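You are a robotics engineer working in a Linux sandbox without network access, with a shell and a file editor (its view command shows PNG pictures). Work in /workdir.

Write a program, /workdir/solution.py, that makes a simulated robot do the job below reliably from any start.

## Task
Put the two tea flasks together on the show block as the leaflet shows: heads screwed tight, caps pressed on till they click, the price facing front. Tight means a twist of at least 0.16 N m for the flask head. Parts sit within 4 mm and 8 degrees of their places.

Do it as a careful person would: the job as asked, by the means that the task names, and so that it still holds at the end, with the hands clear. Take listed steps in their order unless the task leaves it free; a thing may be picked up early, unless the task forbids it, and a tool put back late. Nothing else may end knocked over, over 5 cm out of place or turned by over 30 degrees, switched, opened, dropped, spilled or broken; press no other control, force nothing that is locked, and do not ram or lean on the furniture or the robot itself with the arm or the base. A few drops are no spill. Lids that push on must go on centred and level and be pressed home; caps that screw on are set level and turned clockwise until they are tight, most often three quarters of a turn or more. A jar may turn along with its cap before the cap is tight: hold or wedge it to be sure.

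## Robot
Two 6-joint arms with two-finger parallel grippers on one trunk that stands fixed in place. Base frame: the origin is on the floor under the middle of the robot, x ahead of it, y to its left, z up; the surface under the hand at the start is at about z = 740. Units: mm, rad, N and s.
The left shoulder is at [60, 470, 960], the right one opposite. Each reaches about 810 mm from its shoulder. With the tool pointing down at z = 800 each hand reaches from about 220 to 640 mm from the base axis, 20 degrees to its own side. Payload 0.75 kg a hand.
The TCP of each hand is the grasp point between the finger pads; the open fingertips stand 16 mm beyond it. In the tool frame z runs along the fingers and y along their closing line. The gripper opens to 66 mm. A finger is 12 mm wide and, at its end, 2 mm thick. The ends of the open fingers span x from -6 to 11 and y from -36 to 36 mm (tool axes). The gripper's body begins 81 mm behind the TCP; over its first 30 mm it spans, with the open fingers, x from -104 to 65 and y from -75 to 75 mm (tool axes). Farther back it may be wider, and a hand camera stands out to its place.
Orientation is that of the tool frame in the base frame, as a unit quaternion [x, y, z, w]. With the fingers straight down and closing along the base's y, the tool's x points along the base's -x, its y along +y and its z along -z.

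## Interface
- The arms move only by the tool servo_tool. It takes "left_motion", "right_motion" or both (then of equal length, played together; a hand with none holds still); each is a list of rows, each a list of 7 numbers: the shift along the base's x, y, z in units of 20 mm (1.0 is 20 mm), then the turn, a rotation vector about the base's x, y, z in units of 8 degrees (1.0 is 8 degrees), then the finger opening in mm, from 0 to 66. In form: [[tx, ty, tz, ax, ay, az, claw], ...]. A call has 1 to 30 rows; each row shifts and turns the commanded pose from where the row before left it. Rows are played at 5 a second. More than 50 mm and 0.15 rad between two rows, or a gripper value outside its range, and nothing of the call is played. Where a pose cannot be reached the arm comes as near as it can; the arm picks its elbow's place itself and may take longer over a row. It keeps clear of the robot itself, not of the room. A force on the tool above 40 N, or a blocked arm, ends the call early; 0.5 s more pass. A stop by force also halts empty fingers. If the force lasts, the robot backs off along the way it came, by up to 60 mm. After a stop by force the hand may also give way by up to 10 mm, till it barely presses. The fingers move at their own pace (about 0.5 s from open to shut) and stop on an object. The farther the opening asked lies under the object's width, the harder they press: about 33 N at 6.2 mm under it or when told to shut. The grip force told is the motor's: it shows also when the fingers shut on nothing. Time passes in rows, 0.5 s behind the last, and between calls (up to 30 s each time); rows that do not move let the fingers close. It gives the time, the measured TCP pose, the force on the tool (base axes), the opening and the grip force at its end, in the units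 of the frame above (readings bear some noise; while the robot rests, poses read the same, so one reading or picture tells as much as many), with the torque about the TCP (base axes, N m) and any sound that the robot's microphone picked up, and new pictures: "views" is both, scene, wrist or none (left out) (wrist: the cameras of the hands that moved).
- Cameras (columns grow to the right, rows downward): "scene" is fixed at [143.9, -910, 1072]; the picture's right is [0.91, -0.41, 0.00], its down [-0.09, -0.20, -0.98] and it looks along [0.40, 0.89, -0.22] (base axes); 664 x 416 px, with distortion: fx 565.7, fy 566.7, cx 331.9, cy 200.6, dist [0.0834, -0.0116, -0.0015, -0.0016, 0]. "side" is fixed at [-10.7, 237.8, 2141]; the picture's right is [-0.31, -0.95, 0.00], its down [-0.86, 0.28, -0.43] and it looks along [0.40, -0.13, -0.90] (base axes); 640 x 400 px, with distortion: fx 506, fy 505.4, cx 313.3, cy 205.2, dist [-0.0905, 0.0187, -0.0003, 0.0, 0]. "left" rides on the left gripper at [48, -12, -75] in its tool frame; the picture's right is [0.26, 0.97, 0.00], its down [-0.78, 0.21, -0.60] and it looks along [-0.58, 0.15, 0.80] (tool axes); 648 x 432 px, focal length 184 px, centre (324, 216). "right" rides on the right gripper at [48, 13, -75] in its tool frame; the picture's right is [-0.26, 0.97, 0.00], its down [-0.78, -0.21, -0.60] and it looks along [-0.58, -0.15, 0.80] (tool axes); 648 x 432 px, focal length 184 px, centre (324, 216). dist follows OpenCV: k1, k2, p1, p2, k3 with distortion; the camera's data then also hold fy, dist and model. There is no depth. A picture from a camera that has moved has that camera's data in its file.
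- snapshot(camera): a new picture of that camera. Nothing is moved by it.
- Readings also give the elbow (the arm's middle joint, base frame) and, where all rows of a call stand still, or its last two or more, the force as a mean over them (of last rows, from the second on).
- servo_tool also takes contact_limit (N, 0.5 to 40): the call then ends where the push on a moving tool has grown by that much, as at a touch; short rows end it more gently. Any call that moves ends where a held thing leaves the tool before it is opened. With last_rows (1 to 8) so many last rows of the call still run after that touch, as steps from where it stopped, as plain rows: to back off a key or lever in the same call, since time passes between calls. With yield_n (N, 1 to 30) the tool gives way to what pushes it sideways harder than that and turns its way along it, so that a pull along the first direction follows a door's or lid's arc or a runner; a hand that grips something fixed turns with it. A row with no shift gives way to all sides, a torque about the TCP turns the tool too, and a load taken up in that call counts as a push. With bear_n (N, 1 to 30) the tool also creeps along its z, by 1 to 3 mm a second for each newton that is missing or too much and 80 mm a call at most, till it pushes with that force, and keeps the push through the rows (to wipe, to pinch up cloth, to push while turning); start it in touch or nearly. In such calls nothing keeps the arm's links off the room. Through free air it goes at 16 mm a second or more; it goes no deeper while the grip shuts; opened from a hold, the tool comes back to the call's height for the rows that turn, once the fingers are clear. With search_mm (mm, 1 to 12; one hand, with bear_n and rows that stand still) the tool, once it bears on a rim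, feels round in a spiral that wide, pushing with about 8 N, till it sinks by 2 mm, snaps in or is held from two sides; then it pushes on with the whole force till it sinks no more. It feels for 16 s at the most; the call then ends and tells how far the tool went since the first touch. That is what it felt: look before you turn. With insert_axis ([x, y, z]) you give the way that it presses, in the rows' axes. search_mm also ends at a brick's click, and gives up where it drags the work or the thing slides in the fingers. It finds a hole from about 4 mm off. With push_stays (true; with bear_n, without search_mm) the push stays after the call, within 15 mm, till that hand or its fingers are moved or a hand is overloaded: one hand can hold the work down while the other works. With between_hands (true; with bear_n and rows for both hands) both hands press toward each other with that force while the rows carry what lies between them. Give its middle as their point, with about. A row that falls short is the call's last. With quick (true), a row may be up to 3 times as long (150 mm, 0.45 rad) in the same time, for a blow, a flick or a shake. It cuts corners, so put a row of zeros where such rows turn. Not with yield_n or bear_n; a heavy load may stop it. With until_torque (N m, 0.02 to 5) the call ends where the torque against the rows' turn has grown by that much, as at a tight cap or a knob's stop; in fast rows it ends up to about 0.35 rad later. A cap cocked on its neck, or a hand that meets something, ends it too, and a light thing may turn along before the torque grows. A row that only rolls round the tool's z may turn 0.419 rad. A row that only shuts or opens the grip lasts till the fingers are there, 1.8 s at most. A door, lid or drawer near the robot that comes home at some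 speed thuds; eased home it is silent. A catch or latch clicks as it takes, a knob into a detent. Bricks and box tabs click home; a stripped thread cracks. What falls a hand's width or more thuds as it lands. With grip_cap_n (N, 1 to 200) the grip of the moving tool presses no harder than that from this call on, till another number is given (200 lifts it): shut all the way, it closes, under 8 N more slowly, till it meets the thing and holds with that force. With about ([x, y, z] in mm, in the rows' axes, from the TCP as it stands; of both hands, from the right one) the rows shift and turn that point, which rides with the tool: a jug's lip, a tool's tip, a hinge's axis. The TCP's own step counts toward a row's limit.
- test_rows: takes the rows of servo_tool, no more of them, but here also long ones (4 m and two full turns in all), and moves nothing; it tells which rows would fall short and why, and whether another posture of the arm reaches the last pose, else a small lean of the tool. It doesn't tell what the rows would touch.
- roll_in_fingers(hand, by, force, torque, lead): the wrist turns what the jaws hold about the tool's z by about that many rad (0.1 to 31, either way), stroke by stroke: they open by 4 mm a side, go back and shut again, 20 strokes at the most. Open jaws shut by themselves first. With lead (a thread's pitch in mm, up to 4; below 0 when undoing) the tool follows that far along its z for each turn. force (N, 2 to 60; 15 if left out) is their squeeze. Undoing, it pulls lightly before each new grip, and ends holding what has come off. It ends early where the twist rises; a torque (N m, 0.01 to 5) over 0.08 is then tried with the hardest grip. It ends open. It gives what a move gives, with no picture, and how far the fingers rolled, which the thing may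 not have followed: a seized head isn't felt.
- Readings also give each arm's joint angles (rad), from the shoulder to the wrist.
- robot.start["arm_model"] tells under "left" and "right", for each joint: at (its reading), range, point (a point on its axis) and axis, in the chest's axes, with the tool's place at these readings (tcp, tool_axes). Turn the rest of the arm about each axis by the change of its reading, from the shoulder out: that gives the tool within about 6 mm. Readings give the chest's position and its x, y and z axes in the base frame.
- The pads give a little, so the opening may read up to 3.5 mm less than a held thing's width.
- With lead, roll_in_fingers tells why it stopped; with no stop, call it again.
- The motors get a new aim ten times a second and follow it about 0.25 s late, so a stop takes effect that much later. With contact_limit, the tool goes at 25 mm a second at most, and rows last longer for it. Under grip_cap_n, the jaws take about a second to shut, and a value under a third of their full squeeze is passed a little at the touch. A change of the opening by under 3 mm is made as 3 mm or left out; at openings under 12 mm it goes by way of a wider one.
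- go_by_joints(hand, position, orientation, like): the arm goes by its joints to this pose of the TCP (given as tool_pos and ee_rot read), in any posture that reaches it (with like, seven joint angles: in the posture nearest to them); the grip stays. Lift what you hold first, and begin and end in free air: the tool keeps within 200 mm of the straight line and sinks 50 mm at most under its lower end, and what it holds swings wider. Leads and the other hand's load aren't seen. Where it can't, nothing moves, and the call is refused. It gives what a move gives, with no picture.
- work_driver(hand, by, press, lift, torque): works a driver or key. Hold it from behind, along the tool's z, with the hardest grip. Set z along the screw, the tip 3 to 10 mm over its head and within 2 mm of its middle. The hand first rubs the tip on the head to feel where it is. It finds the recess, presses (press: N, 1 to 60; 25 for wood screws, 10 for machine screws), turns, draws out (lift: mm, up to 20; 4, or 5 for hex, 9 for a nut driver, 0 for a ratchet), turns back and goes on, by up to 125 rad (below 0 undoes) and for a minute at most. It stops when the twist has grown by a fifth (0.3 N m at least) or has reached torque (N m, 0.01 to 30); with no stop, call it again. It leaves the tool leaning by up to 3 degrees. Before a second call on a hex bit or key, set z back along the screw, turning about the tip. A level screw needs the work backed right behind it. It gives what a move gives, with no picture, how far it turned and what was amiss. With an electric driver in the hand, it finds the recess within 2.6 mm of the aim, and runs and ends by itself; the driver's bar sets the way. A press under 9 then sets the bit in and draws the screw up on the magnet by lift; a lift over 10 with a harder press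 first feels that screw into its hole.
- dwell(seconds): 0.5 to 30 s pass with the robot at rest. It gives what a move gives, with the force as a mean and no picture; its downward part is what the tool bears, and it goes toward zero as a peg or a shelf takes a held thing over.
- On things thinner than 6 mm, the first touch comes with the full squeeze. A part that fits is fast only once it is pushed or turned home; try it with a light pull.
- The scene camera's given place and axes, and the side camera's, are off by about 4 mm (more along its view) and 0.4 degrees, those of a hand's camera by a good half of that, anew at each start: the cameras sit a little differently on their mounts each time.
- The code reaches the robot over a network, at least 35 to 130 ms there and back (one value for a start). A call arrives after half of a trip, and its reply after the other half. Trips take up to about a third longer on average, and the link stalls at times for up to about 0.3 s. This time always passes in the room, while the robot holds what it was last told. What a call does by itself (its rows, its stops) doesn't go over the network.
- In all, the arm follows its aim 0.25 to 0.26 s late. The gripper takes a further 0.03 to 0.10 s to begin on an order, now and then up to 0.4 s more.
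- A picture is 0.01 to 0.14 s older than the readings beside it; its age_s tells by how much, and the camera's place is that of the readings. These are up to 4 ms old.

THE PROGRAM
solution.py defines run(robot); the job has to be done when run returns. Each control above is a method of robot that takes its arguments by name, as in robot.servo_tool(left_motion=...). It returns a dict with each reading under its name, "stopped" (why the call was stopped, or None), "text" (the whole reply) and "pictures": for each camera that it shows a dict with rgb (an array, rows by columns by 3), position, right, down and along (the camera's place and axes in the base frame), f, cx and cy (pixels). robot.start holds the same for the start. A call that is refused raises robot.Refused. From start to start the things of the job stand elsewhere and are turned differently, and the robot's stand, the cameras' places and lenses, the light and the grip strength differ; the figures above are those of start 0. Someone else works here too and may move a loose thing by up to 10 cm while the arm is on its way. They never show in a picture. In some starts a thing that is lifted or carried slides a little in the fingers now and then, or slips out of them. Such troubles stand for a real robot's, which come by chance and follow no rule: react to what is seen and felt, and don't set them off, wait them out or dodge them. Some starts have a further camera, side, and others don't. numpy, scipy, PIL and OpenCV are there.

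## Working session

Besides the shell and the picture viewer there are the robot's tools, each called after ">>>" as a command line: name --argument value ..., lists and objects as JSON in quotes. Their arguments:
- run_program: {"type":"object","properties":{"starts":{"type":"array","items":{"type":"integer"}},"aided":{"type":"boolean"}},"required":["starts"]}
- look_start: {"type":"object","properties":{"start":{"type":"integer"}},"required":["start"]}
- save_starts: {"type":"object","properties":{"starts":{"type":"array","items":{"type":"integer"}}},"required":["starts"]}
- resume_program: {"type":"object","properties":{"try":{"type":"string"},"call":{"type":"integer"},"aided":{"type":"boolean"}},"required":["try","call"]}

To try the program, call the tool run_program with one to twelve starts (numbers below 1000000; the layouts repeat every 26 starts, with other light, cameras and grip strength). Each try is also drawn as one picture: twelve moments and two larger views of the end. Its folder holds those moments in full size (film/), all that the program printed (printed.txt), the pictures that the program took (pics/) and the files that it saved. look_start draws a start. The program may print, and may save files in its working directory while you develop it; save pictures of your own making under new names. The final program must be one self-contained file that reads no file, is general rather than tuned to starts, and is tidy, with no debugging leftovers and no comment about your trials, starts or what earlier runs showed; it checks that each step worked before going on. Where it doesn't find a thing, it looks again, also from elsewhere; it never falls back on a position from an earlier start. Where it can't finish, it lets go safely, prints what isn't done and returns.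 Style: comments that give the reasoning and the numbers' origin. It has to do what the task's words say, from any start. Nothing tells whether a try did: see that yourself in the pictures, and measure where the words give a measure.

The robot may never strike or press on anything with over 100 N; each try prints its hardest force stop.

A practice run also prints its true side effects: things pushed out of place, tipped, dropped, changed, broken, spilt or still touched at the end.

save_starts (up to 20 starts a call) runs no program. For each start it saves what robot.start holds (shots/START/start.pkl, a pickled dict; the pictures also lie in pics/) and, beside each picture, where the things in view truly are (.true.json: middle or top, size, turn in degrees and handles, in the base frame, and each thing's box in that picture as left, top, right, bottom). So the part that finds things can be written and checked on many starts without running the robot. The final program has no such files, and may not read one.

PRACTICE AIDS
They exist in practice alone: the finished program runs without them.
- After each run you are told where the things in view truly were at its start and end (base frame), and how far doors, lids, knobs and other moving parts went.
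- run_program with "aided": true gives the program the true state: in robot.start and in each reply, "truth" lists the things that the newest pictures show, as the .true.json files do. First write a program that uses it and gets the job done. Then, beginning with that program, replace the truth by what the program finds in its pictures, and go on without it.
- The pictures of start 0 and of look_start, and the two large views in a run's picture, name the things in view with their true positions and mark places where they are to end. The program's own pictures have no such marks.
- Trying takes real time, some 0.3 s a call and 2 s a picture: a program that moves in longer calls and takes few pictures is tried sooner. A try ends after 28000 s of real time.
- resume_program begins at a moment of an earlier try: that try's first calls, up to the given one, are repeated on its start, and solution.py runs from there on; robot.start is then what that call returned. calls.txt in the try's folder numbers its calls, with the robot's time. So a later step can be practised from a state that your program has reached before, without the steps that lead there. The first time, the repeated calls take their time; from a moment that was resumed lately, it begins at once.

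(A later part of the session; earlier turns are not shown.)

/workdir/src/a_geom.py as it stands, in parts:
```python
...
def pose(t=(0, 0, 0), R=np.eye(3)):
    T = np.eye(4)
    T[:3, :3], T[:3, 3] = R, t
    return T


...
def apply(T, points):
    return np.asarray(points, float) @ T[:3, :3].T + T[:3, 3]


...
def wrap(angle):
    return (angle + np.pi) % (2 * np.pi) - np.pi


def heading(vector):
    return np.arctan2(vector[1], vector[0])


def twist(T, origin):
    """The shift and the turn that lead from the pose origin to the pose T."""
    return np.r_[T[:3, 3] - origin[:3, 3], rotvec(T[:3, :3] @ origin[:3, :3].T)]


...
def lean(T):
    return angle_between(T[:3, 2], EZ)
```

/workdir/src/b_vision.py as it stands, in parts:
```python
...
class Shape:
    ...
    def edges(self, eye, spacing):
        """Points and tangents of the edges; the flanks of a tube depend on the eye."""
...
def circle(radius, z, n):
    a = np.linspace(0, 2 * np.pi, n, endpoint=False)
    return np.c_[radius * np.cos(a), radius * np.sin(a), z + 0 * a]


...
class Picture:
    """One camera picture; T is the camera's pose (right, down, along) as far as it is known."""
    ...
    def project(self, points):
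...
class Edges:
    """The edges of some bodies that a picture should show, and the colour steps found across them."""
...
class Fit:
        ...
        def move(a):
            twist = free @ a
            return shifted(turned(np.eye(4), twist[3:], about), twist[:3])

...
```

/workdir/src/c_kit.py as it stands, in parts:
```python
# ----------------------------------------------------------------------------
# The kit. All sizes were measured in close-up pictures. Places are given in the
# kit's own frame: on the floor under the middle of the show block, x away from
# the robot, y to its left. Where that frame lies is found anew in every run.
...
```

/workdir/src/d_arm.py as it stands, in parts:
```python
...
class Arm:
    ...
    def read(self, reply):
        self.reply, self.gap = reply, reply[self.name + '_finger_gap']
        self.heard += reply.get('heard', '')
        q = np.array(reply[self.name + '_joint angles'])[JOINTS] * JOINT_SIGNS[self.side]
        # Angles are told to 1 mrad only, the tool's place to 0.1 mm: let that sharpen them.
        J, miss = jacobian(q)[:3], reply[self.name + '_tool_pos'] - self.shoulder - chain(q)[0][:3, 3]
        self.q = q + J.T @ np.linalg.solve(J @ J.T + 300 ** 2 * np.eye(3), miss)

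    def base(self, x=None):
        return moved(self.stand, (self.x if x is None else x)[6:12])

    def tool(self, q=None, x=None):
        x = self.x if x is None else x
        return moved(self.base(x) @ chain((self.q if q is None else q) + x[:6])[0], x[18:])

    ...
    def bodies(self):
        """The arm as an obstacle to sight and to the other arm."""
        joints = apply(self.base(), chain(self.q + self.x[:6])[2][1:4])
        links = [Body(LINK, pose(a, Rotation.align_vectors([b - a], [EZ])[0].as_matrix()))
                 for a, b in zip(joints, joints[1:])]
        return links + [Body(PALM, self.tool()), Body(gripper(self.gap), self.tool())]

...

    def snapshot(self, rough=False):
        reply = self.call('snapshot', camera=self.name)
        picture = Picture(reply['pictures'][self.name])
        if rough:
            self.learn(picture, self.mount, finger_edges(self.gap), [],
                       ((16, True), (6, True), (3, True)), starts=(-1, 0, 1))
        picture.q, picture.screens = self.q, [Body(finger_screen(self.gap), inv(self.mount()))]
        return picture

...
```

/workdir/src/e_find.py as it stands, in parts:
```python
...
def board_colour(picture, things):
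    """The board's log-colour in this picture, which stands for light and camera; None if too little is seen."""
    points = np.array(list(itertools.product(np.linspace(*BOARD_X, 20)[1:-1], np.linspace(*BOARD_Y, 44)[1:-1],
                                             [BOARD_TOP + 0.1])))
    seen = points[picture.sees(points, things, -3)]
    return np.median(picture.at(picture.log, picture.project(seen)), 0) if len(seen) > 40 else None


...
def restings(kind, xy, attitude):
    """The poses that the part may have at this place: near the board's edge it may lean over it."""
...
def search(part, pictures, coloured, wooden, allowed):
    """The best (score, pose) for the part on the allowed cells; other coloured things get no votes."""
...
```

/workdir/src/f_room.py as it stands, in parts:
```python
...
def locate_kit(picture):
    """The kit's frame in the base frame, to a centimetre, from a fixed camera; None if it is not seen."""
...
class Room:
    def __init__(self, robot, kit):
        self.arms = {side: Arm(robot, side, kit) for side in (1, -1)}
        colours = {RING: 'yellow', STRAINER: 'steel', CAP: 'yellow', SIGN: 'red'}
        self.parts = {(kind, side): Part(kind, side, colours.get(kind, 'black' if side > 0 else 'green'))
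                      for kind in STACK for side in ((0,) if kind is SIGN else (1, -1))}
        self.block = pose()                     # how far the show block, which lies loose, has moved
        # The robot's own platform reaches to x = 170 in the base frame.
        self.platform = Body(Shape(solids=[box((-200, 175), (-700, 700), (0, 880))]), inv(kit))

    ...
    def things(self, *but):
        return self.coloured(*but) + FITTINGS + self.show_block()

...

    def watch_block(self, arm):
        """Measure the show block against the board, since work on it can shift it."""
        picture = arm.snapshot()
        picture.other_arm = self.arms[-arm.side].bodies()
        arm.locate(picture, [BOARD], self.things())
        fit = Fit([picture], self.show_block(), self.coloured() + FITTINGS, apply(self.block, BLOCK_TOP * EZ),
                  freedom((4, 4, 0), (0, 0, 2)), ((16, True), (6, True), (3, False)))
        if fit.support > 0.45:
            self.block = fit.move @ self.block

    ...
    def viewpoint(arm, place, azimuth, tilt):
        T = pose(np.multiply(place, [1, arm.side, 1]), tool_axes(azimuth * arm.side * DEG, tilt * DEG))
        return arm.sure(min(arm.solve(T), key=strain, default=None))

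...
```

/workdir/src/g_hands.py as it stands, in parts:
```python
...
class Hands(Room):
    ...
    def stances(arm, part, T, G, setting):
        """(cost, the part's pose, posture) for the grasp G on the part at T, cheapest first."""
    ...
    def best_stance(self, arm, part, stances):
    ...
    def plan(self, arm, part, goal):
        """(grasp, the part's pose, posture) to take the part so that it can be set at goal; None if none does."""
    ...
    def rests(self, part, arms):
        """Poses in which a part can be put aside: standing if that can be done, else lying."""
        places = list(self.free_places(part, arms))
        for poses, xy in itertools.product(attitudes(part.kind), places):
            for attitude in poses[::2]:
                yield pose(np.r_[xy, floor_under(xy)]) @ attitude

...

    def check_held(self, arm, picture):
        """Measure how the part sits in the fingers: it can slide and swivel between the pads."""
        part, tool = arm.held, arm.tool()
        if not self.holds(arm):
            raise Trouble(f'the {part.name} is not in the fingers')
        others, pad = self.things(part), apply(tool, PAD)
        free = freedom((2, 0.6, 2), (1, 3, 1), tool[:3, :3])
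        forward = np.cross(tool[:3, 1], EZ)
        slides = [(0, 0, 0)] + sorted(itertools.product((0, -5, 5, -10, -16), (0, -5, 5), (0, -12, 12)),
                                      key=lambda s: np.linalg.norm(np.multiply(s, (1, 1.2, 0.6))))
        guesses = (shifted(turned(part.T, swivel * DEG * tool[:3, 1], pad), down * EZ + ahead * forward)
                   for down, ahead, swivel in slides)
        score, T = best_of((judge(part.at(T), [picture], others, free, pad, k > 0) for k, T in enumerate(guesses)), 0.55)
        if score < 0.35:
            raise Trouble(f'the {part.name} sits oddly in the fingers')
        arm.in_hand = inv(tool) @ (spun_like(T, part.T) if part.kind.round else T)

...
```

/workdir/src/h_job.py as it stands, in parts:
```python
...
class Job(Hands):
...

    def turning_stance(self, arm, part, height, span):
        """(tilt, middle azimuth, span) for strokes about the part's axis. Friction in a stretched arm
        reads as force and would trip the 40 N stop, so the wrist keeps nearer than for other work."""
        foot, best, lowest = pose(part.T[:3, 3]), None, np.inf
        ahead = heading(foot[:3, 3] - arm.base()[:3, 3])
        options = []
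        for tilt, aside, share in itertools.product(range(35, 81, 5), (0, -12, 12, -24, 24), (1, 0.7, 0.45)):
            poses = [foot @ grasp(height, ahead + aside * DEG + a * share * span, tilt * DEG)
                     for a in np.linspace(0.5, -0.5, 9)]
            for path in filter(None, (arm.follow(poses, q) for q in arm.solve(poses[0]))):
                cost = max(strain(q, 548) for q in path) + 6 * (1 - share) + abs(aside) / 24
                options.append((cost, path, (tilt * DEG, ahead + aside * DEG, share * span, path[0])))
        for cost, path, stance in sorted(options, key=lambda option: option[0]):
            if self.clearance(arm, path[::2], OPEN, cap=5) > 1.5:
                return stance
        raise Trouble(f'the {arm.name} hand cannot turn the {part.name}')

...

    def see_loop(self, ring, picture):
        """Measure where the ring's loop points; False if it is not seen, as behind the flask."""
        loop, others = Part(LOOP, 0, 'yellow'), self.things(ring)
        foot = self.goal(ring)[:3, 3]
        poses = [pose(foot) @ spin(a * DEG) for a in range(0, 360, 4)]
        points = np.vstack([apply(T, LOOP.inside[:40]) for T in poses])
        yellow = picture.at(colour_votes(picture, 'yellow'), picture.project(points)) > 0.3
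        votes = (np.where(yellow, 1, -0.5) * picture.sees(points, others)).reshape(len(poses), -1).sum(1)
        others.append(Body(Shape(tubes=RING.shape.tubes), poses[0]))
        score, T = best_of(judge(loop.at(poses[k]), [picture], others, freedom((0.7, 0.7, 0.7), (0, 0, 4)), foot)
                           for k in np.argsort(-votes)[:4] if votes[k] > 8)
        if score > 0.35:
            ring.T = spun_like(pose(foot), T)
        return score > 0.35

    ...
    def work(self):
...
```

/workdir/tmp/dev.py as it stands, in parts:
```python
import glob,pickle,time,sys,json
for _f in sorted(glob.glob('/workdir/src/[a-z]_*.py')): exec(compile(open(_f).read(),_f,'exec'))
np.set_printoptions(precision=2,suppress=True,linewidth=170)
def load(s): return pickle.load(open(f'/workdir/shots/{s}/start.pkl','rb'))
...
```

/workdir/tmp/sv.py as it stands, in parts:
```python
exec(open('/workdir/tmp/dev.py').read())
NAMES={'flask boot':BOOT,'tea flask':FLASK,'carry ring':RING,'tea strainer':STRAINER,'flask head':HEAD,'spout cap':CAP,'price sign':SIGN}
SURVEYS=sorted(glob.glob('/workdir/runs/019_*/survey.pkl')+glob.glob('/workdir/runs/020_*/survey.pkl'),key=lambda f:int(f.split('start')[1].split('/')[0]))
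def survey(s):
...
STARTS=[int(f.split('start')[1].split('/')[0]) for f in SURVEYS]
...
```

```bash
cd /workdir; cat > tmp/harness.py <<'E'
# dev harness: loads the sources, logs fits as pictures
import glob,pickle,time,sys,json,os,traceback,builtins
for _f in sorted(glob.glob('/workdir/src/[a-z]_*.py')): exec(compile(open(_f).read(),_f,'exec'))
np.set_printoptions(precision=1,suppress=True,linewidth=170)
NAMES={'flask boot':BOOT,'tea flask':FLASK,'carry ring':RING,'tea strainer':STRAINER,'flask head':HEAD,'spout cap':CAP,'price sign':SIGN}
class Spy:
    def __init__(s,robot,n=0): s.r=robot;s.start=robot.start;s.Refused=robot.Refused;s.n=n;s.log=[];s.truth=robot.start.get('truth');s.t=0;s.pics=0
    def __getattr__(s,name):
        def call(**k):
            r=getattr(s.r,name)(**k);s.n+=1;s.t=r.get('time_s',s.t);s.pics+=name=='snapshot'
            if r.get('truth'): s.truth=r['truth']
            s.log.append((s.n,name,k,{a:b for a,b in r.items() if a not in('pictures','text')}))
            odd=[(a,b) for a,b in r.items() if a not in s.start and 'allow a turn' not in a and 'mean force' not in a and 'stopped in' not in a and a not in('truth','taken','stops so far')]
            if odd or r['stopped']: say('   !',name,r['stopped'],odd)
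            return r
        return call
SPY=None;KIT=None;FITS={};BEST=(0,None)
LOG=open('dev.txt','w',buffering=1)
def say(*a): builtins.print(f'[{SPY.n} {SPY.t:.0f}s]',*a,file=LOG)
def print(*a): say('PRINT',*a); builtins.print(f'[{SPY.n}]',str(a[0])[:110])
def overlay(tag,pad=25):
    if BEST[1] is None or id(BEST[1]) not in FITS: return
    fit=FITS[id(BEST[1])][0];e=fit.edges[0];p=e.picture
    if not len(e.uv): return
    uv=p.project(apply(fit.move@inv(fit.placed),e.points))
    lo=np.maximum(uv.min(0)-pad,0).astype(int);hi=np.minimum(uv.max(0)+pad,p.size).astype(int);sc=min(4,420/max(hi-lo))
    im=p.rgb[lo[1]:hi[1],lo[0]:hi[0],::-1];im=np.clip(255*(im/max(np.percentile(im,98),60)*.85)**.7,0,255).astype(np.uint8)
    im=cv2.resize(im,None,fx=sc,fy=sc,interpolation=cv2.INTER_CUBIC)
    for (u,v),k in zip((uv-lo+.5)*sc,fit.supports[0]): cv2.circle(im,(int(u),int(v)),1,(255,0,255) if k>.3 else (0,0,255),-1)
    im=im[::-1,::-1].copy();cv2.putText(im,f'{SPY.n} {tag} {BEST[0]:.2f}',(3,14),0,.45,(0,255,255))
    os.makedirs('fits',exist_ok=True);cv2.imwrite(f'fits/{SPY.n:04d}_{len(os.listdir("fits")):03d}.jpg',im)
_init=Fit.__init__
def _fi(s,pictures,bodies,others,about,free,stages=((6,False),(3,False)),start=None):
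    global LAST
    _E=Edges.__init__;seen=[]
    def E(e,p,b,*a,**k): seen.append(b[0].T);_E(e,p,b,*a,**k)
    Edges.__init__=E
    try: _init(s,pictures,bodies,others,about,free,stages,start)
    finally: Edges.__init__=_E
    s.placed=seen[-1]@np.linalg.inv(bodies[0].T);LAST=s
Fit.__init__=_fi
_judge=judge;NJ=0
def judge(*a,**k):
    global NJ
    r=_judge(*a,**k);FITS[id(r[1])]=(LAST,r[1]);NJ+=1;return r
_best=best_of
def best_of(*a,**k):
    global BEST
    BEST=_best(*a,**k);return BEST
def true_of(part):
    if part is None or part.T is None: return ''
    c=apply(part.T,part.kind.height/2*EZ+(10.5*EX if part.kind is RING else 0))
    o=[(np.array(t['centre'])-KIT,t) for t in SPY.truth or [] if NAMES.get(t['name']) is part.kind]
    if not o: return f'at {c}'
    p,t=min(o,key=lambda x:np.linalg.norm(x[0]-c))
    return f"e-t {c-p} tilt {lean(part.T)/DEG:.0f}/{t['tilt']}"+(f" yaw {heading(part.T[:3,0])/DEG:.0f}/{t['yaw']:.0f}" if not part.kind.round else '')+f" z{t['foot_top_z'][0]:.0f}"
def watch(cls,name,after=None,before=None):
    f=getattr(cls,name)
    def g(s,*a,**k):
        global NJ
        if before: before(s,*a,**k)
        n=SPY.n;r='raised';j=NJ
        try: r=f(s,*a,**k);return r
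        finally:
            if after: after(s,r,(SPY.n-n,NJ-j),*a,**k)
    setattr(cls,name,g)
def sc(n): return f'{BEST[0]:.2f}/{n[1]}'
def _cl(s,r,n,part,*a,**k): overlay(part.name);say(' rest',part.name,r,sc(n),true_of(part))
def _se(s,r,n,part,*a,**k): overlay('seated');say(' seated',part.name,r,sc(n),BEST[1] is not None and (BEST[1][:3,3]-s.goal(part)[:3,3],round(lean(BEST[1])/DEG,1)),stack(part.side))
def _ch(s,r,n,arm,*a,**k): s.things();overlay('held');say(' held',r or '',sc(n),f'gap {arm.gap} pad',apply(inv(arm.in_hand),PAD),true_of(arm.held))
def _st(s,r,n,T,point=PAD,*a,**k): n[0] and say('  settle',n[0],apply(T,point)-apply(s.tool(),point),twist(T,s.tool())[3:]/DEG)
def _sl(s,r,n,ring,*a): overlay('loop');say(' loop',r,sc(n),true_of(ring))
def _sk(s,r,n,arm,part,height,stance,angle,press): say(f' stroke {min(angle,stance[2])/DEG:.0f} press {press} ->',r if r=='raised' else f'{r/DEG:.0f}','proofs',part.proofs)
def _ts(s,r,n,*a): say(' stance',r if r=='raised' else (np.array(r[:3])/DEG,r[3]*10))
def _pl(s,r,n,arm,part,goal): r and r!='raised' and say(' plan',arm.name,part.name,'to',goal[:3,3],f'tilt {np.arccos(-r[0][2,2])/DEG:.0f} world tilt {np.arccos(-(r[1]@r[0])[2,2])/DEG:.0f} az {heading((r[1]@r[0])[:3,1])/DEG-90:.0f}',r[2]*10)
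def _sp(s,r,n,part,*a): say(' spot',part.name,r,sc(n),true_of(part))
def _lk(s,r,n,arm,*a,**k):
    FITS.clear()
    if r!='raised' and (r.fit.support<.45 or np.abs(arm.x[18:21]).max()>1.3): say('  look',f'{r.fit.support:.2f}',r.fit.count,arm.x[18:21])
def _adv(s,part): checkpoint(s);say('==',part.name,'placed' if part.placed else '',[a.name for a in s.arms.values() if a.held],'pics',SPY.pics)
watch(Room,'confirm',_cl);watch(Hands,'check_held',_ch);watch(Arm,'settle',_st);watch(Job,'seated',_se);watch(Job,'see_loop',_sl)
watch(Job,'stroke',_sk);watch(Job,'turning_stance',_ts);watch(Hands,'plan',_pl);watch(Room,'spot',_sp);watch(Room,'look',_lk);watch(Job,'advance',before=_adv)
watch(Room,'watch_block',lambda s,r,n,arm:say(' block',f'{LAST.support:.2f}',apply(s.block,(0,0,0)),heading(s.block[:3,0])/DEG,[(np.array(t['centre'])-KIT,t['yaw']) for t in SPY.truth or [] if t['name']=='show block']))
def checkpoint(job):
    st=dict(n=SPY.n,KIT=KIT,parts={p.name:{a:b for a,b in vars(p).items() if a not in('kind','shape')} for p in job.parts.values()},platform=job.platform.T,block=job.block,
      arms={k:{a:(b.name if isinstance(b,Part) else b) for a,b in vars(m).items() if a not in('robot','reply')} for k,m in job.arms.items()})
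    os.makedirs('ck',exist_ok=True);pickle.dump(st,open(f'ck/{SPY.n}.pkl','wb'))
def restore(robot,run,n):
    global SPY,KIT
    st=pickle.load(open(glob.glob(f'/workdir/runs/{run}*/ck/{n}.pkl')[0],'rb'));SPY=Spy(robot,st['n']);KIT=st['KIT'];job=Job(SPY,np.eye(4));by={p.name:p for p in job.parts.values()}
    for n,d in st['parts'].items(): vars(by[n]).update(d)
    job.platform.T=st['platform'];job.block=st['block']
    for k,d in st['arms'].items(): vars(job.arms[k]).update(d);job.arms[k].held=by.get(d['held'])
    job.survey=lambda:None
    return job
def begin(robot):
    global SPY,KIT
    SPY=Spy(robot)
    sg=[t for t in robot.start.get('truth',[]) if t['name']=='price sign']
    K=locate_kit(Picture(robot.start['pictures']['scene']))
    KIT=np.array([sg[0]['centre'][0]+147.5,sg[0]['centre'][1],0]) if sg else K[:3,3]
    return Job(SPY,K)
def guarded(f):
    def run(robot):
        try: f(robot);say('DONE',stack(1),'|',stack(-1))
        except Exception: traceback.print_exc(file=LOG);builtins.print(traceback.format_exc()[-400:])
        pickle.dump(SPY.log,open('log.pkl','wb'))
    return run
def stack(side):
    o=[]
    for t in SPY.truth or []:
        k=NAMES.get(t['name']);c=np.array(t['centre'])-KIT;s=SEATS.get(side,SLOT)
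        if k and np.hypot(c[0]-s[0],c[1]-s[1])<25: o.append((c[2],f"{k.name.split()[-1][:2]}({c[0]-s[0]:.0f},{c[1]-s[1]:.0f} z{t['foot_top_z'][0]:.0f} y{t['yaw']:.0f} t{t['tilt']})"))
    return ' '.join(s for _,s in sorted(o))
E
cat > solution.py <<'E'
exec(open('/workdir/tmp/harness.py').read())
@guarded
def run(robot):
    begin(robot).work()
E
cat > tmp/t23.py <<'E'
# offline: plans for all parts of all layouts
exec(open('/workdir/tmp/sv.py').read())
class R:
    Refused=KeyError
for s in [int(a) for a in sys.argv[1:]] or STARTS:
    pics,th,K=survey(s); R.start=load(s%26 if s%26<26 else 0); job=Job(R,pose(K)); t0=time.time()
    for a in job.arms.values(): a.q=job.viewpoint(a,*VIEWS[0]); a.gap=66
    for k,side,c,t in th:
        p=job.parts[k,side]
        if t['tilt']>45:
            sc,p.T=search(p,[x for x in pics if x.side==side and not x.__setattr__('other_arm',x.other) and not x.__setattr__('board',board_colour(x,[]))],[LEAFLET],[],np.linalg.norm(GRID-c[:2],axis=2)<30)
        else:
            T=restings(k,c[:2]-(10.5*(k is RING),0),pose()); p.T=min(T,key=lambda T:abs(lean(T)/DEG-t['tilt']))
    out=[]
    for p in job.parts.values():
        goal=job.goal(p); own=min(job.arms.values(),key=lambda arm:np.linalg.norm(arm.base()[:3,3]-goal[:3,3]))
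        pl=job.plan(own,p,goal)
        if pl is None:
            out.append(f'{p.name} NO')
            for rest in job.rests(p,[own]):
                a=job.plan(own,p,rest); b=a and job.plan(own,p.at(rest),goal)
                if b: out.append(f'via {rest[:3,3].round()} {lean(rest)/DEG:.0f}');break
        else:
            G=pl[0];x=''
            if p.kind is RING: st=job.best_stance(own,p,job.stances(own,p,goal,G,True)); x=f'@{wrap(heading(st[1][:3,0])-heading(goal[:3,0]))/DEG:.0f}'
            out.append(f'{p.kind.name.split()[-1][:2]}{np.arccos(-G[2,2])/DEG:.0f}{x}')
        p.T=goal
        if p.kind is HEAD:
            for span in (60,26):
                try: st=job.turning_stance(own,p,14,span*DEG); out.append(f'[{st[0]/DEG:.0f},{wrap(st[1]-heading(goal[:3,3]-own.base()[:3,3]))/DEG:.0f},{st[2]/DEG:.0f}]')
                except Trouble: out.append('[NO]')
    print(s,f'{time.time()-t0:.0f}s',' '.join(out),flush=True)
E
export OMP_NUM_THREADS=1 OPENBLAS_NUM_THREADS=1; (timeout 570 python3 tmp/t23.py 26 27 32 34 36  > tmp/o1.txt 2>&1 & timeout 570 python3 tmp/t23.py 41 46 47 48 50 > tmp/o2.txt 2>&1; wait); cat tmp/o1.txt tmp/o2.txt
```

```text
26 26s bo40 bo40 fl35 fl35 ri35@0 ri35@0 st50 st35 he35 [50,0,60] [45,0,26] he35 [50,0,60] [45,0,26] ca50 ca50 si45
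27 26s bo45 bo30 fl45 fl25 ri40@0 ri25@0 st45 st70 he50 [80,0,60] [80,0,26] he30 [40,0,60] [35,0,26] ca50 ca45 si25
32 28s bo35 bo45 fl25 fl45 ri25@0 ri40@0 st25 st55 he30 [40,0,60] [35,0,26] he50 [80,0,60] [80,0,26] ca45 ca50 si25
34 32s bo45 bo40 fl75 fl25 ri40@0 ri25@0 left strainer NO st30 he50 [80,0,60] [80,0,26] he30 [40,0,60] [35,0,26] ca50 ca45 si25
36 34s bo45 bo25 fl45 fl25 ri40@0 ri25@0 st55 right strainer NO he50 [80,0,60] [80,0,26] he30 [40,0,60] [35,0,26] ca55 ca45 si25
41 73s left boot NO bo40 fl75 fl40 ri55@-130 ri50@50 st60 st70 he55 [80,0,42] [80,0,26] he40 [80,0,60] [80,0,26] ca55 ca50 si40
46 74s left boot NO bo40 fl75 fl40 ri55@-130 ri35@0 st60 st50 he55 [80,0,42] [80,0,26] he40 [80,0,60] [80,0,26] ca55 ca50 si40
47 28s bo40 bo40 fl35 fl35 ri35@0 ri35@0 st70 st70 he35 [50,0,60] [45,0,26] he35 [50,0,60] [45,0,26] ca50 ca50 si45
48 27s bo25 bo45 fl25 fl75 ri25@0 ri40@0 left strainer NO st45 he30 [40,0,60] [35,0,26] he50 [80,0,60] [80,0,26] ca45 ca50 si25
50 28s bo60 bo45 fl25 fl75 ri25@0 ri40@0 st70 st50 he30 [40,0,60] [35,0,26] he50 [80,0,60] [80,0,26] ca45 ca50 si25
```

>>> run_program --starts '[26,27]' --aided true

```text
start 26: the program ran to its end; ended at 978 s after 566 calls; force stops 0; side effects: fl strainer black is still touched; fl strainer black does not stay where it was left; picture: runs/022_start26/film.png
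truly, at the start (base frame, mm): flask boot middle [404.0, 378.0, 761.0], turned -73.0 degrees; tea flask middle [648.0, 217.0, 813.0], turned 51.0 degrees; tea strainer middle [561.0, 357.0, 773.0], turned 26.0 degrees; carry ring middle [484.0, 175.0, 759.0], turned 0.0 degrees; flask boot middle [323.0, -113.0, 753.0], turned 39.0 degrees; tea flask middle [634.0, -217.0, 813.0], turned 39.0 degrees; tea strainer middle [709.0, -303.0, 773.0], turned -123.0 degrees; carry ring middle [484.0, -175.0, 759.0], turned 0.0 degrees; price sign middle [428.0, 0.0, 772.0], turned -90.0 degrees; flask head middle [649.0, 393.0, 766.0], turned -23.0 degrees; spout cap middle [473.0, 370.0, 757.0], turned -90.0 degrees; flask head middle [659.0, -396.0, 766.0], turned 137.0 degrees; spout cap middle [473.0, -370.0, 757.0], turned -90.0 degrees; blue kit board middle [553.0, 0.0, 750.0], turned -90.0 degrees; show block middle [576.0, 0.0, 760.0], turned -90.0 degrees
truly, at the end (base frame, mm): flask boot middle [593.0, 59.0, 773.0], turned -102.0 degrees; tea flask middle [595.0, 57.0, 830.0], turned 35.0 degrees; tea strainer middle [599.0, 53.0, 917.0], turned -6.0 degrees; carry ring middle [597.0, 67.0, 880.0], turned 89.0 degrees; flask boot middle [591.0, -59.0, 773.0], turned 30.0 degrees; tea flask middle [591.0, -58.0, 829.0], turned 49.0 degrees; tea strainer middle [709.0, -303.0, 773.0], turned -123.0 degrees; carry ring middle [592.0, -69.0, 879.0], turned -91.0 degrees; price sign middle [428.0, 0.0, 772.0], turned -90.0 degrees; flask head middle [649.0, 393.0, 766.0], turned -23.0 degrees; spout cap middle [473.0, 370.0, 757.0], turned -90.0 degrees; flask head middle [659.0, -396.0, 766.0], turned 137.0 degrees; spout cap middle [473.0, -370.0, 757.0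], turned -90.0 degrees; show block middle [576.0, 0.0, 760.0], turned -90.0 degrees; blue kit board middle [553.0, 0.0, 750.0], turned -90.0 degrees; flask leaflet middle [833.0, 0.0, 873.0], turned -90.0 degrees
[287] Trying again: the left strainer does not go in.
[296] Trying again: the left strainer does not go in.
[313] Trying again: the left strainer does not go in.
[338] Trying again: the left strainer does not go in.
[360] Trying again: the left strainer does not go in.
[372] Trying again: the left strainer does not go in.
[385] Trying again: the left strainer does not go in.
[405] Trying again: the left flask is not in its place.
[441] Trying again: the left strainer does not go in.
[456] Trying again: the left strainer does not go in.
[462] Trying again: the left flask is not in its place.
[475] Trying again: the left strainer does not go in.
[489] Trying again: the left flask is not in its place.
[494] Trying again: the left flask is not in its place.
[531] Trying again: the left strainer does not go in.
[566] Trying again: the left strainer does not go in.
[566] Trying again: the left arm cannot go that way.
[566] Trying again: the left arm cannot go that way.
[566] Trying again: the left arm cannot go that way.
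[566] Trying again: the left arm cannot go that way.
[566] Trying again: the left arm cannot go that way.
[566] Trying again: the left arm cannot go that way.
[566] Trying again: the left arm cannot go that way.
[566] Trying again: the left arm cannot go that way.
[566] Trying again: the left arm cannot go that way.
Traceback (most recent call last):
  File "<string>", line 105, in run
  File "solution.py", line 4, in run
    begin(robot).work()
    ~~~~~~~~~~~~~~~~~^^
  File "/workdir/src/h_job.py", line 303, in work
    raise Trouble(f'the {part.name} failed again and again')
<run_path>.Trouble: the left strainer failed again and again

start 27: the program ran to its end; ended at 245 s after 174 calls; force stops 0; side effects: fl body black is still touched; picture: runs/022_start27/film.png
truly, at the start (base frame, mm): flask boot middle [403.0, 238.0, 761.0], turned 90.0 degrees; tea flask middle [663.0, 138.0, 813.0], turned 148.0 degrees; tea strainer middle [700.0, 233.0, 773.0], turned 120.0 degrees; carry ring middle [484.0, 125.0, 759.0], turned 0.0 degrees; flask boot middle [379.0, -249.0, 760.0], turned -120.0 degrees; tea flask middle [628.0, -233.0, 813.0], turned -37.0 degrees; tea strainer middle [531.0, -413.0, 773.0], turned -101.0 degrees; carry ring middle [484.0, -225.0, 759.0], turned 0.0 degrees; price sign middle [428.0, -50.0, 772.0], turned -90.0 degrees; flask head middle [643.0, 330.0, 766.0], turned -90.0 degrees; spout cap middle [473.0, 320.0, 757.0], turned -90.0 degrees; flask head middle [643.0, -430.0, 766.0], turned -90.0 degrees; spout cap middle [473.0, -420.0, 757.0], turned -90.0 degrees; blue kit board middle [553.0, -50.0, 750.0], turned -90.0 degrees; show block middle [576.0, -50.0, 760.0], turned -90.0 degrees
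truly, at the end (base frame, mm): flask boot middle [591.0, 9.0, 773.0], turned 81.0 degrees; tea flask middle [590.0, 9.0, 881.0], turned 138.0 degrees; tea strainer middle [700.0, 233.0, 773.0], turned 120.0 degrees; carry ring middle [484.0, 125.0, 759.0], turned 0.0 degrees; flask boot middle [592.0, -109.0, 773.0], turned -97.0 degrees; tea flask middle [628.0, -233.0, 813.0], turned -37.0 degrees; tea strainer middle [531.0, -413.0, 773.0], turned -101.0 degrees; carry ring middle [484.0, -225.0, 759.0], turned 0.0 degrees; price sign middle [428.0, -50.0, 772.0], turned -90.0 degrees; flask head middle [643.0, 330.0, 766.0], turned -90.0 degrees; spout cap middle [473.0, 320.0, 757.0], turned -90.0 degrees; flask head middle [643.0, -430.0, 766.0], turned -90.0 degrees; spout cap middle [473.0, -420.0, 757.0], turned -90.0 degrees; show block middle [576.0, -50.0, 760.0], turned -90.0 degrees; blue kit board middle [553.0, -50.0, 750.0], turned -90.0 degrees; flask leaflet middle [833.0, -50.0, 873.0], turned -90.0 degrees
[126] Trying again: the left boot is not in its place.
[128] Trying again: the left boot is not in its place.
[130] Trying again: the left boot is not in its place.
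[132] Trying again: the left boot is not in its place.
[134] Trying again: the left boot is not in its place.
[136] Trying again: the left boot is not in its place.
[138] Trying again: the left boot is not in its place.
[140] Trying again: the left boot is not in its place.
[142] Trying again: the left boot is not in its place.
[144] Trying again: the left boot is not in its place.
[146] Trying again: the left boot is not in its place.
[148] Trying again: the left boot is not in its place.
[150] Trying again: the left boot is not in its place.
[152] Trying again: the left boot is not in its place.
[154] Trying again: the left boot is not in its place.
[156] Trying again: the left boot is not in its place.
[158] Trying again: the left boot is not in its place.
[160] Trying again: the left boot is not in its place.
[162] Trying again: the left boot is not in its place.
[164] Trying again: the left boot is not in its place.
[166] Trying again: the left boot is not in its place.
[168] Trying again: the left boot is not in its place.
[170] Trying again: the left boot is not in its place.
[172] Trying again: the left boot is not in its place.
[174] Trying again: the left boot is not in its place.
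Traceback (most recent call last):
  File "<string>", line 105, in run
  File "solution.py", line 4, in run
    begin(robot).work()
    ~~~~~~~~~~~~~~~~~^^
  File "/workdir/src/h_job.py", line 303, in work
    raise Trouble(f'the {part.name} failed again and again')
<run_path>.Trouble: the left flask failed again and again
```

```bash
cd /workdir; head -n 150 runs/022_start26/dev.txt | cut -c1-170
```

```text
[20 38s]  spot left flask True 0.69/1 e-t [ 1.1 -0.2  0.3] tilt 0/0 z748
[20 38s]  spot right flask True 0.65/1 e-t [-0.9 -0.8  0.5] tilt 0/0 z748
[20 38s]  spot left head True 0.77/1 e-t [0.2 0.1 0.2] tilt 0/0 z748
[20 38s]  spot right head True 0.72/1 e-t [0.3 0.  0.5] tilt 0/0 z748
[20 38s]  spot left boot True 0.72/1 e-t [ 0.2  0.5 -0.2] tilt 0/0 z748
[20 38s]  spot right boot True 0.73/1 e-t [ 0.4 -0.1  0.5] tilt 0/0 z740
[20 38s]  spot left carry ring True 0.81/1 e-t [-0.4  0.7 -0.3] tilt 0/0 yaw 1/0 z756
[20 38s]  spot right carry ring True 0.81/1 e-t [-0.4 -0.8 -0.3] tilt 0/0 yaw -1/0 z756
[20 38s]  spot left cap True 0.70/1 e-t [ 0.1 -0.5  0.9] tilt 0/0 z748
[20 38s]  spot right cap True 0.68/1 e-t [ 0.3 -0.3  0.6] tilt 0/0 z748
[20 38s]  spot price sign True 0.75/1 e-t [-0.1 -0.  -0.4] tilt 0/0 yaw 0/-90 z748
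[20 38s]  spot left strainer True 0.61/148 e-t [-0.2 -0.2  0.5] tilt 0/0 z748
[20 38s]  spot right strainer True 0.61/124 e-t [ 0.7 -0.1 -0.4] tilt 0/0 z748
[20 38s] == left boot  [] pics 8
[20 38s]  plan left left boot to [ 15.6  60.1 760. ] tilt 40 world tilt 40 az -10 [-3.4  3.3 25.8 -1.6 -4.7  1.1]
[22 59s]  rest left boot True 0.75/1 e-t [ 2.7  0.7 -2.1] tilt 1/0 z748
[23 62s]   settle 1 [-0.7  0.9 -0.6] [0.1 0.2 0.1]
[25 64s]  rest left boot True 0.77/1 e-t [ 2.7  1.1 -1.5] tilt 0/0 z748
[27 67s]   settle 1 [-0.3 -0.1  0.9] [-0.4 -0.   0.4]
[30 70s]  held  0.74/1 gap 58.3 pad [-0.7 -0.2 19.4] e-t [ 2.2  0.3 -2.2] tilt 1/1 z775
[30 70s] == left boot  ['left'] pics 11
[32 77s]  held  0.77/1 gap 58.3 pad [-0.8 -0.3 19.6] e-t [ 0.8 -0.9 -1.7] tilt 1/1 z787
[34 79s]  held  0.75/1 gap 58.3 pad [ 0.1 -0.2 19.3] e-t [ 0.5 -0.1 -1.8] tilt 1/1 z770
[39 87s]   settle 5 [ 0.1 -0.   1. ] [-0.3 -0.1 -0.3]
[40 87s]  held  0.75/1 gap 58.3 pad [-0.1 -0.3 19.3] e-t [ 0.3  0.1 -1. ] tilt 0/0 z772
[42 89s]  held  0.78/1 gap 58.3 pad [ 0.6 -0.  19.1] e-t [-0.6 -0.1 -1.4] tilt 0/1 z763
[44 91s]  held  0.77/1 gap 58.3 pad [ 0.3 -0.1 19.2] e-t [-1.   1.2 -1.3] tilt 1/1 z763
[47 94s]  seated left boot True 0.75/1 (array([-0.4,  0.2, -1.5]), np.float64(0.5)) bo(1,-0 z760 y-104 t0)
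[47 94s] == right boot  [] pics 17
[48 100s]  plan right right boot to [ 15.6 -60.1 760. ] tilt 40 world tilt 40 az 50 [10.1  4.9 22.3  1.5 -3.  -2. ]
[50 108s]  rest right boot True 0.72/1 e-t [ 2.2 -0.9 -0.5] tilt 0/0 z740
[52 112s]   settle 2 [-0.5 -1.  -0.7] [-0.7  0.5 -0.6]
[54 114s]  rest right boot True 0.73/1 e-t [ 4.  -1.1 -0.6] tilt 1/0 z740
[61 123s]   settle 6 [0.  0.4 1.7] [ 0.5 -0.6 -0.1]
[64 126s]  held  0.73/1 gap 57.7 pad [ 0.1  0.1 19.3] e-t [ 4.2 -2.2 -1.7] tilt 2/1 z767
[64 126s] == right boot  ['right'] pics 20
[66 133s]   look 0.31 426 [0. 0. 0.]
[66 133s]  held  0.56/1 gap 57.7 pad [ 0.4  0.1 22.4] e-t [ 2.8 -1.5  1.7] tilt 2/1 z784
[68 135s]   look 0.25 414 [0. 0. 0.]
[68 135s]  held  0.72/1 gap 57.7 pad [ 0.7 -0.  23.2] e-t [ 4.  -1.3  1.8] tilt 2/3 z767
[75 149s]   settle 7 [2.2 0.3 2.7] [ 0.2 -0.6 -0.3]
[76 149s]   look 0.39 368 [0. 0. 0.]
[76 149s]  held  0.63/1 gap 57.7 pad [ 0.5  0.1 23.1] e-t [ 3.2 -1.3  1. ] tilt 1/1 z768
[78 154s]   settle 2 [ 0.1  0.3 -0.5] [ 0.1  0.  -0.1]
[79 154s]   look 0.28 402 [0. 0. 0.]
[79 154s]  held  0.68/1 gap 57.7 pad [ 0.6 -0.  23.1] e-t [ 2.9 -1.4  1.2] tilt 0/0 z771
[81 156s]   look 0.31 385 [0. 0. 0.]
[81 156s]  held  0.65/1 gap 57.7 pad [ 1.3 -0.1 22.4] e-t [ 2.6 -2.   1.1] tilt 3/3 z760
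[83 158s]   look 0.30 391 [0. 0. 0.]
[83 158s]  held  0.64/1 gap 57.7 pad [ 1.1 -0.1 22.5] e-t [ 3.  -1.5  1.3] tilt 3/3 z760
[86 161s]   look 0.38 399 [0. 0. 0.]
[86 161s]  seated right boot True 0.77/1 (array([ 2.4, -0.5,  1.4]), np.float64(0.2)) bo(-0,1 z760 y30 t0)
[86 161s] == left flask  [] pics 27
[87 166s]  plan left left flask to [ 15.2  60.3 764. ] tilt 35 world tilt 35 az -20 [-4.4  7.7 12.3  1.4  5.2 -1. ]
[89 170s]  rest left flask True 0.64/1 e-t [ 0.2 -0.1 -0.4] tilt 0/0 z748
[91 173s]   settle 2 [ 0.5 -0.8  1.7] [-0.5 -0.5  0. ]
[93 176s]  rest left flask True 0.65/1 e-t [-0.4 -0.3 -0.5] tilt 0/0 z748
[101 186s]   settle 7 [-0.5  0.9  0.3] [-0.  -0.1  0.3]
[104 190s]  held  0.70/1 gap 51.3 pad [-0.5 -1.  87.9] e-t [ 0.6 -0.5 -0.4] tilt 1/1 z775
[104 190s] == left flask  ['left'] pics 30
[106 193s]  held  0.74/1 gap 51.3 pad [-0.2 -0.9 87.8] e-t [ 0.1  0.5 -0.6] tilt 0/1 z811
[106 193s]  rest left boot True 0.56/12 e-t [-6.6  3.8 -0.4] tilt 0/0 z760
[108 196s]  held  0.71/1 gap 51.3 pad [-0.1 -0.7 87.9] e-t [ 0.4 -0.4 -0.5] tilt 1/1 z788
[108 196s]  rest left boot True 0.54/12 e-t [-6.2  3.8 -1. ] tilt 0/0 z760
[111 200s]   settle 3 [ 0.3 -0.1  0.6] [-0.2  0.1  0.1]
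[112 200s]  held  0.71/1 gap 51.3 pad [-0.4 -1.  87.9] e-t [ 0.9 -0.  -1.1] tilt 0/1 z789
[112 200s]  rest left boot True 0.54/12 e-t [-1.3  0.1 -1.4] tilt 0/0 z760
[119 214s]   settle 7 [ 0.  -0.7  3.4] [-0.3  0.1  0. ]
[120 214s]  held  0.79/1 gap 51.3 pad [ 1.  -0.4 87.9] e-t [-0.3  1.  -1.2] tilt 1/1 z786
[120 214s]  rest left boot True 0.57/12 e-t [-0.9  0.4 -1. ] tilt 0/0 z760
[125 224s]   settle 5 [0.  0.1 0.9] [-0.2  0.  -0. ]
[126 224s]  held  0.75/1 gap 51.3 pad [ 0.8 -0.1 87.9] e-t [-1.   0.7 -1.7] tilt 0/1 z789
[126 224s]  rest left boot True 0.65/2 e-t [-0.9  0.5 -1.1] tilt 0/0 z760
[128 226s]  held  0.81/1 gap 51.3 pad [ 1.2 -0.1 87.9] e-t [-1.   1.  -1.3] tilt 1/1 z777
[130 229s]  held  0.78/1 gap 51.3 pad [ 1.5  0.  87.9] e-t [-1.1  1.1 -1.1] tilt 1/1 z764
[133 234s]  seated left flask True 0.72/1 (array([ 0.4,  1.1, -0.2]), np.float64(1.1)) bo(2,-0 z760 y-104 t0) fl(2,1 z764 y31 t0)
[133 234s] == right flask  [] pics 38
[134 238s]  plan right right flask to [ 18.  -60.6 764. ] tilt 35 world tilt 35 az 30 [ 4.3  7.2 13.3  0.4  4.9 -2.7]
[136 242s]  rest right flask True 0.67/1 e-t [-1.3 -1.2  0.5] tilt 0/0 z748
[138 247s]   settle 2 [-0.5 -0.3  0.9] [ 0.1 -0.1 -0.1]
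[140 250s]  rest right flask True 0.69/1 e-t [-0.5 -0.6 -1. ] tilt 0/0 z748
[144 255s]  held  0.71/1 gap 51.0 pad [-0.4  0.3 88.5] e-t [ 0.7  0.2 -0.8] tilt 0/1 z774
[144 255s] == right flask  ['right'] pics 41
[146 258s]  held  0.71/1 gap 51.0 pad [ 0.3  0.1 88.4] e-t [-0.1 -0.7 -1.2] tilt 0/1 z810
[146 258s]  rest right boot True 0.72/2 e-t [-0.5 -0.7 -0.1] tilt 0/0 z760
[148 261s]  held  0.77/1 gap 51.0 pad [ 0.5 -0.  88.5] e-t [-0.6 -0.5 -1.4] tilt 0/1 z792
[148 261s]  rest right boot True 0.74/1 e-t [-0.5 -0.6  0.1] tilt 0/0 z760
[150 263s]  held  0.84/1 gap 51.0 pad [ 0.8 -0.1 88.6] e-t [-1.6 -1.  -0.9] tilt 1/1 z778
[152 266s]  held  0.83/1 gap 51.0 pad [ 0.8 -0.1 88.5] e-t [-0.9 -1.6 -0.8] tilt 0/1 z764
[155 270s]  seated right flask True 0.68/1 (array([-1.2, -0.1, -0.6]), np.float64(0.3)) bo(-0,1 z760 y30 t0) fl(-0,2 z764 y49 t0)
[155 270s] == left carry ring  [] pics 46
[156 275s]  plan left left carry ring to [ 16.   61.6 875.1] tilt 35 world tilt 35 az -139 [-4.3  9.9 10.8 -5.  14.  22.2]
[159 284s]  rest left carry ring True 0.77/1 e-t [-1.7  0.8 -0.7] tilt 0/0 yaw 2/0 z756
[160 287s]   settle 1 [-0.4  0.6 -0.7] [0.2 0.1 0.1]
[162 289s]  rest left carry ring True 0.80/1 e-t [-2.4  0.5 -1. ] tilt 0/0 yaw 3/0 z756
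[168 298s]   settle 5 [-0.3  0.3 -0.6] [-0.  -0.1  0.2]
[171 302s]  held  0.76/1 gap 53.4 pad [-0.3 -0.   4.9] e-t [-2.1 -0.4 -1.4] tilt 0/0 yaw 3/0 z786
[171 302s] == left carry ring  ['left'] pics 49
[174 312s]  held  0.73/1 gap 53.4 pad [-0.1  0.1  5. ] e-t [-0.7  0.1 -1.2] tilt 0/0 yaw 90/87 z919
[174 312s]  rest left flask True 0.64/1 e-t [-0.6  0.2 -1.1] tilt 0/0 z764
[176 314s]  held  0.76/1 gap 53.4 pad [-0.   0.3  5.1] e-t [-1.  -0.7 -1.3] tilt 0/0 yaw 90/87 z897
[176 314s]  rest left flask True 0.73/1 e-t [-0.9  0.2 -0.6] tilt 0/0 z764
[183 331s]   settle 7 [-0.5 -0.3 -1.5] [-0.2  0.2  0.1]
[184 331s]  held  0.76/1 gap 53.4 pad [-0.   0.2  5.1] e-t [-1.1  0.2 -1.2] tilt 0/0 yaw 90/87 z900
[184 331s]  rest left flask True 0.74/1 e-t [-1.1  0.4 -0.9] tilt 1/0 z764
[191 346s]   settle 7 [ 0.4 -1.2  0.3] [-0.4 -0.1 -0.1]
[192 346s]  held  0.76/1 gap 53.4 pad [-0.5 -0.2  4.7] e-t [-1.9 -0.1 -1.1] tilt 0/1 yaw 90/87 z898
[192 346s]  rest left flask True 0.74/1 e-t [-1.2  0.3 -0.8] tilt 1/0 z764
[199 354s]   settle 7 [-0.8  0.5  0.3] [0.6 0.8 0.1]
[200 354s]  held  0.77/1 gap 53.4 pad [-0.3 -0.1  4.9] e-t [-0.8  0.4 -0.8] tilt 1/2 yaw 90/87 z897
[200 354s]  rest left flask True 0.73/1 e-t [-1.   0.4 -0.9] tilt 1/0 z764
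[205 366s]   settle 5 [-0.3 -0.1 -0.9] [0.1 0.4 0.1]
[207 368s]  held  0.68/1 gap 53.4 pad [-1.1 -0.6  4.6] e-t [-2.4  1.1 -0.1] tilt 1/1 yaw 90/87 z885
[209 370s]  held  0.67/1 gap 53.4 pad [-0.5 -0.2  5. ] e-t [-2.  -0.1 -0.5] tilt 1/1 yaw 89/86 z875
[212 373s]  seated left carry ring True 0.71/1 (array([ 0.4, -0.7, -0.9]), np.float64(0.8)) bo(1,-0 z760 y-104 t0) fl(2,1 z764 y32 t0) ri(2,12 z876 y86 t0)
[212 373s] == left carry ring placed [] pics 57
[212 373s] == right carry ring  [] pics 57
[213 378s]  plan right right carry ring to [ 13.8 -59.7 876.2] tilt 35 world tilt 35 az -221 [  4.5   9.8  11.1   4.6  13.6 -22.4]
[216 388s]  rest right carry ring True 0.75/1 e-t [-0.1 -1.  -0. ] tilt 0/0 yaw -1/0 z756
[217 390s]   settle 1 [ 0.  -0.8  0.2] [-0.1  0.   0.2]
[219 392s]  rest right carry ring True 0.74/1 e-t [-0.4 -0.8 -0.5] tilt 0/0 yaw -2/0 z756
[223 397s]  held  0.64/1 gap 53.1 pad [-0.7  0.3  3.4] e-t [ 0.3 -0.7 -0.7] tilt 1/1 yaw -2/0 z785
[223 397s] == right carry ring  ['right'] pics 60
[226 407s]  held  0.65/1 gap 53.1 pad [-1.   0.7  3.2] e-t [-1.1 -0.2 -1.4] tilt 0/0 yaw -90/-88 z917
[226 407s]  rest right flask True 0.70/1 e-t [-1.6 -1.7  0.1] tilt 0/0 z764
[228 409s]  held  0.70/1 gap 53.1 pad [-1.3  1.   3. ] e-t [-1.6 -0.7 -0.6] tilt 1/0 yaw -91/-88 z900
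[228 409s]  rest right flask True 0.69/1 e-t [-2.2 -2.  -0.3] tilt 0/0 z764
[235 423s]   settle 7 [ 0.7 -0.5  1.4] [-0.1 -0.2  0. ]
[236 423s]  held  0.69/1 gap 53.1 pad [-1.1  0.8  3.1] e-t [-2.  -0.6 -1.1] tilt 0/1 yaw -90/-87 z897
[236 423s]  rest right flask True 0.70/1 e-t [-2.3 -2.1 -0. ] tilt 0/0 z764
[243 435s]   settle 7 [0.4 0.3 2.6] [ 0.1 -0.2  0.1]
[244 435s]  held  0.70/1 gap 53.1 pad [-1.   0.8  3.1] e-t [-1.8 -0.6 -0.9] tilt 0/0 yaw -90/-87 z896
[244 435s]  rest right flask True 0.71/1 e-t [-2.4 -2.1 -0.1] tilt 0/0 z764
[249 447s]   settle 5 [ 0.  -0.1  0.4] [ 0.   0.2 -0. ]
[250 447s]  held  0.70/1 gap 53.1 pad [-1.1  0.9  3. ] e-t [-2.6 -0.3 -0.3] tilt 0/1 yaw -90/-87 z898
[250 447s]  rest right flask True 0.69/1 e-t [-2.6 -2.1  0.1] tilt 0/0 z764
[252 450s]  held  0.64/1 gap 53.1 pad [-1.2  1.   2.9] e-t [-2.3 -0.4 -0.2] tilt 0/1 yaw -90/-87 z883
[254 452s]  held  0.63/1 gap 53.1 pad [-1.3  0.9  3.2] e-t [-2.2 -0.2 -0.7] tilt 1/1 yaw -91/-87 z875
[257 454s]  seated right carry ring True 0.63/2 (array([ 0. ,  0.8, -1.5]), np.float64(1.0)) bo(-0,1 z760 y30 t0) fl(-0,2 z764 y49 t0) ri(-0,-10 z876 y-87 t0)
[257 454s] == right carry ring placed [] pics 68
[257 454s] == left strainer  [] pics 68
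[258 460s]  plan left left strainer to [ 15.5  61.8 851.3] tilt 50 world tilt 50 az -10 [-2.7  5.3 20.7 -1.2 -3.5  1.4]
[261 468s]  rest left strainer True 0.69/1 e-t [-1.7  0.4  0.1] tilt 0/0 z748
[262 471s]   settle 1 [0.7 0.6 1.2] [-0.2 -0.2  0.5]
[264 473s]  rest left strainer True 0.67/1 e-t [-2.3  0.5 -0.1] tilt 0/0 z748
[266 476s]   settle 1 [-0.3 -0.1  0.2] [-0.4 -0.1  0.3]
[269 481s]  held  0.61/1 gap 39.4 pad [-2.3 -0.8 46.5] e-t [ 0.5  1.  -0.6] tilt 1/1 z804
[269 481s] == left strainer  ['left'] pics 71
[271 488s]  held  0.67/1 gap 39.4 pad [-2.1 -0.7 46.4] e-t [ 0.3  0.3 -0.1] tilt 1/1 z913
[271 488s]  rest left flask True 0.51/12 e-t [-1.8  0.  -0.7] tilt 1/0 z764
```

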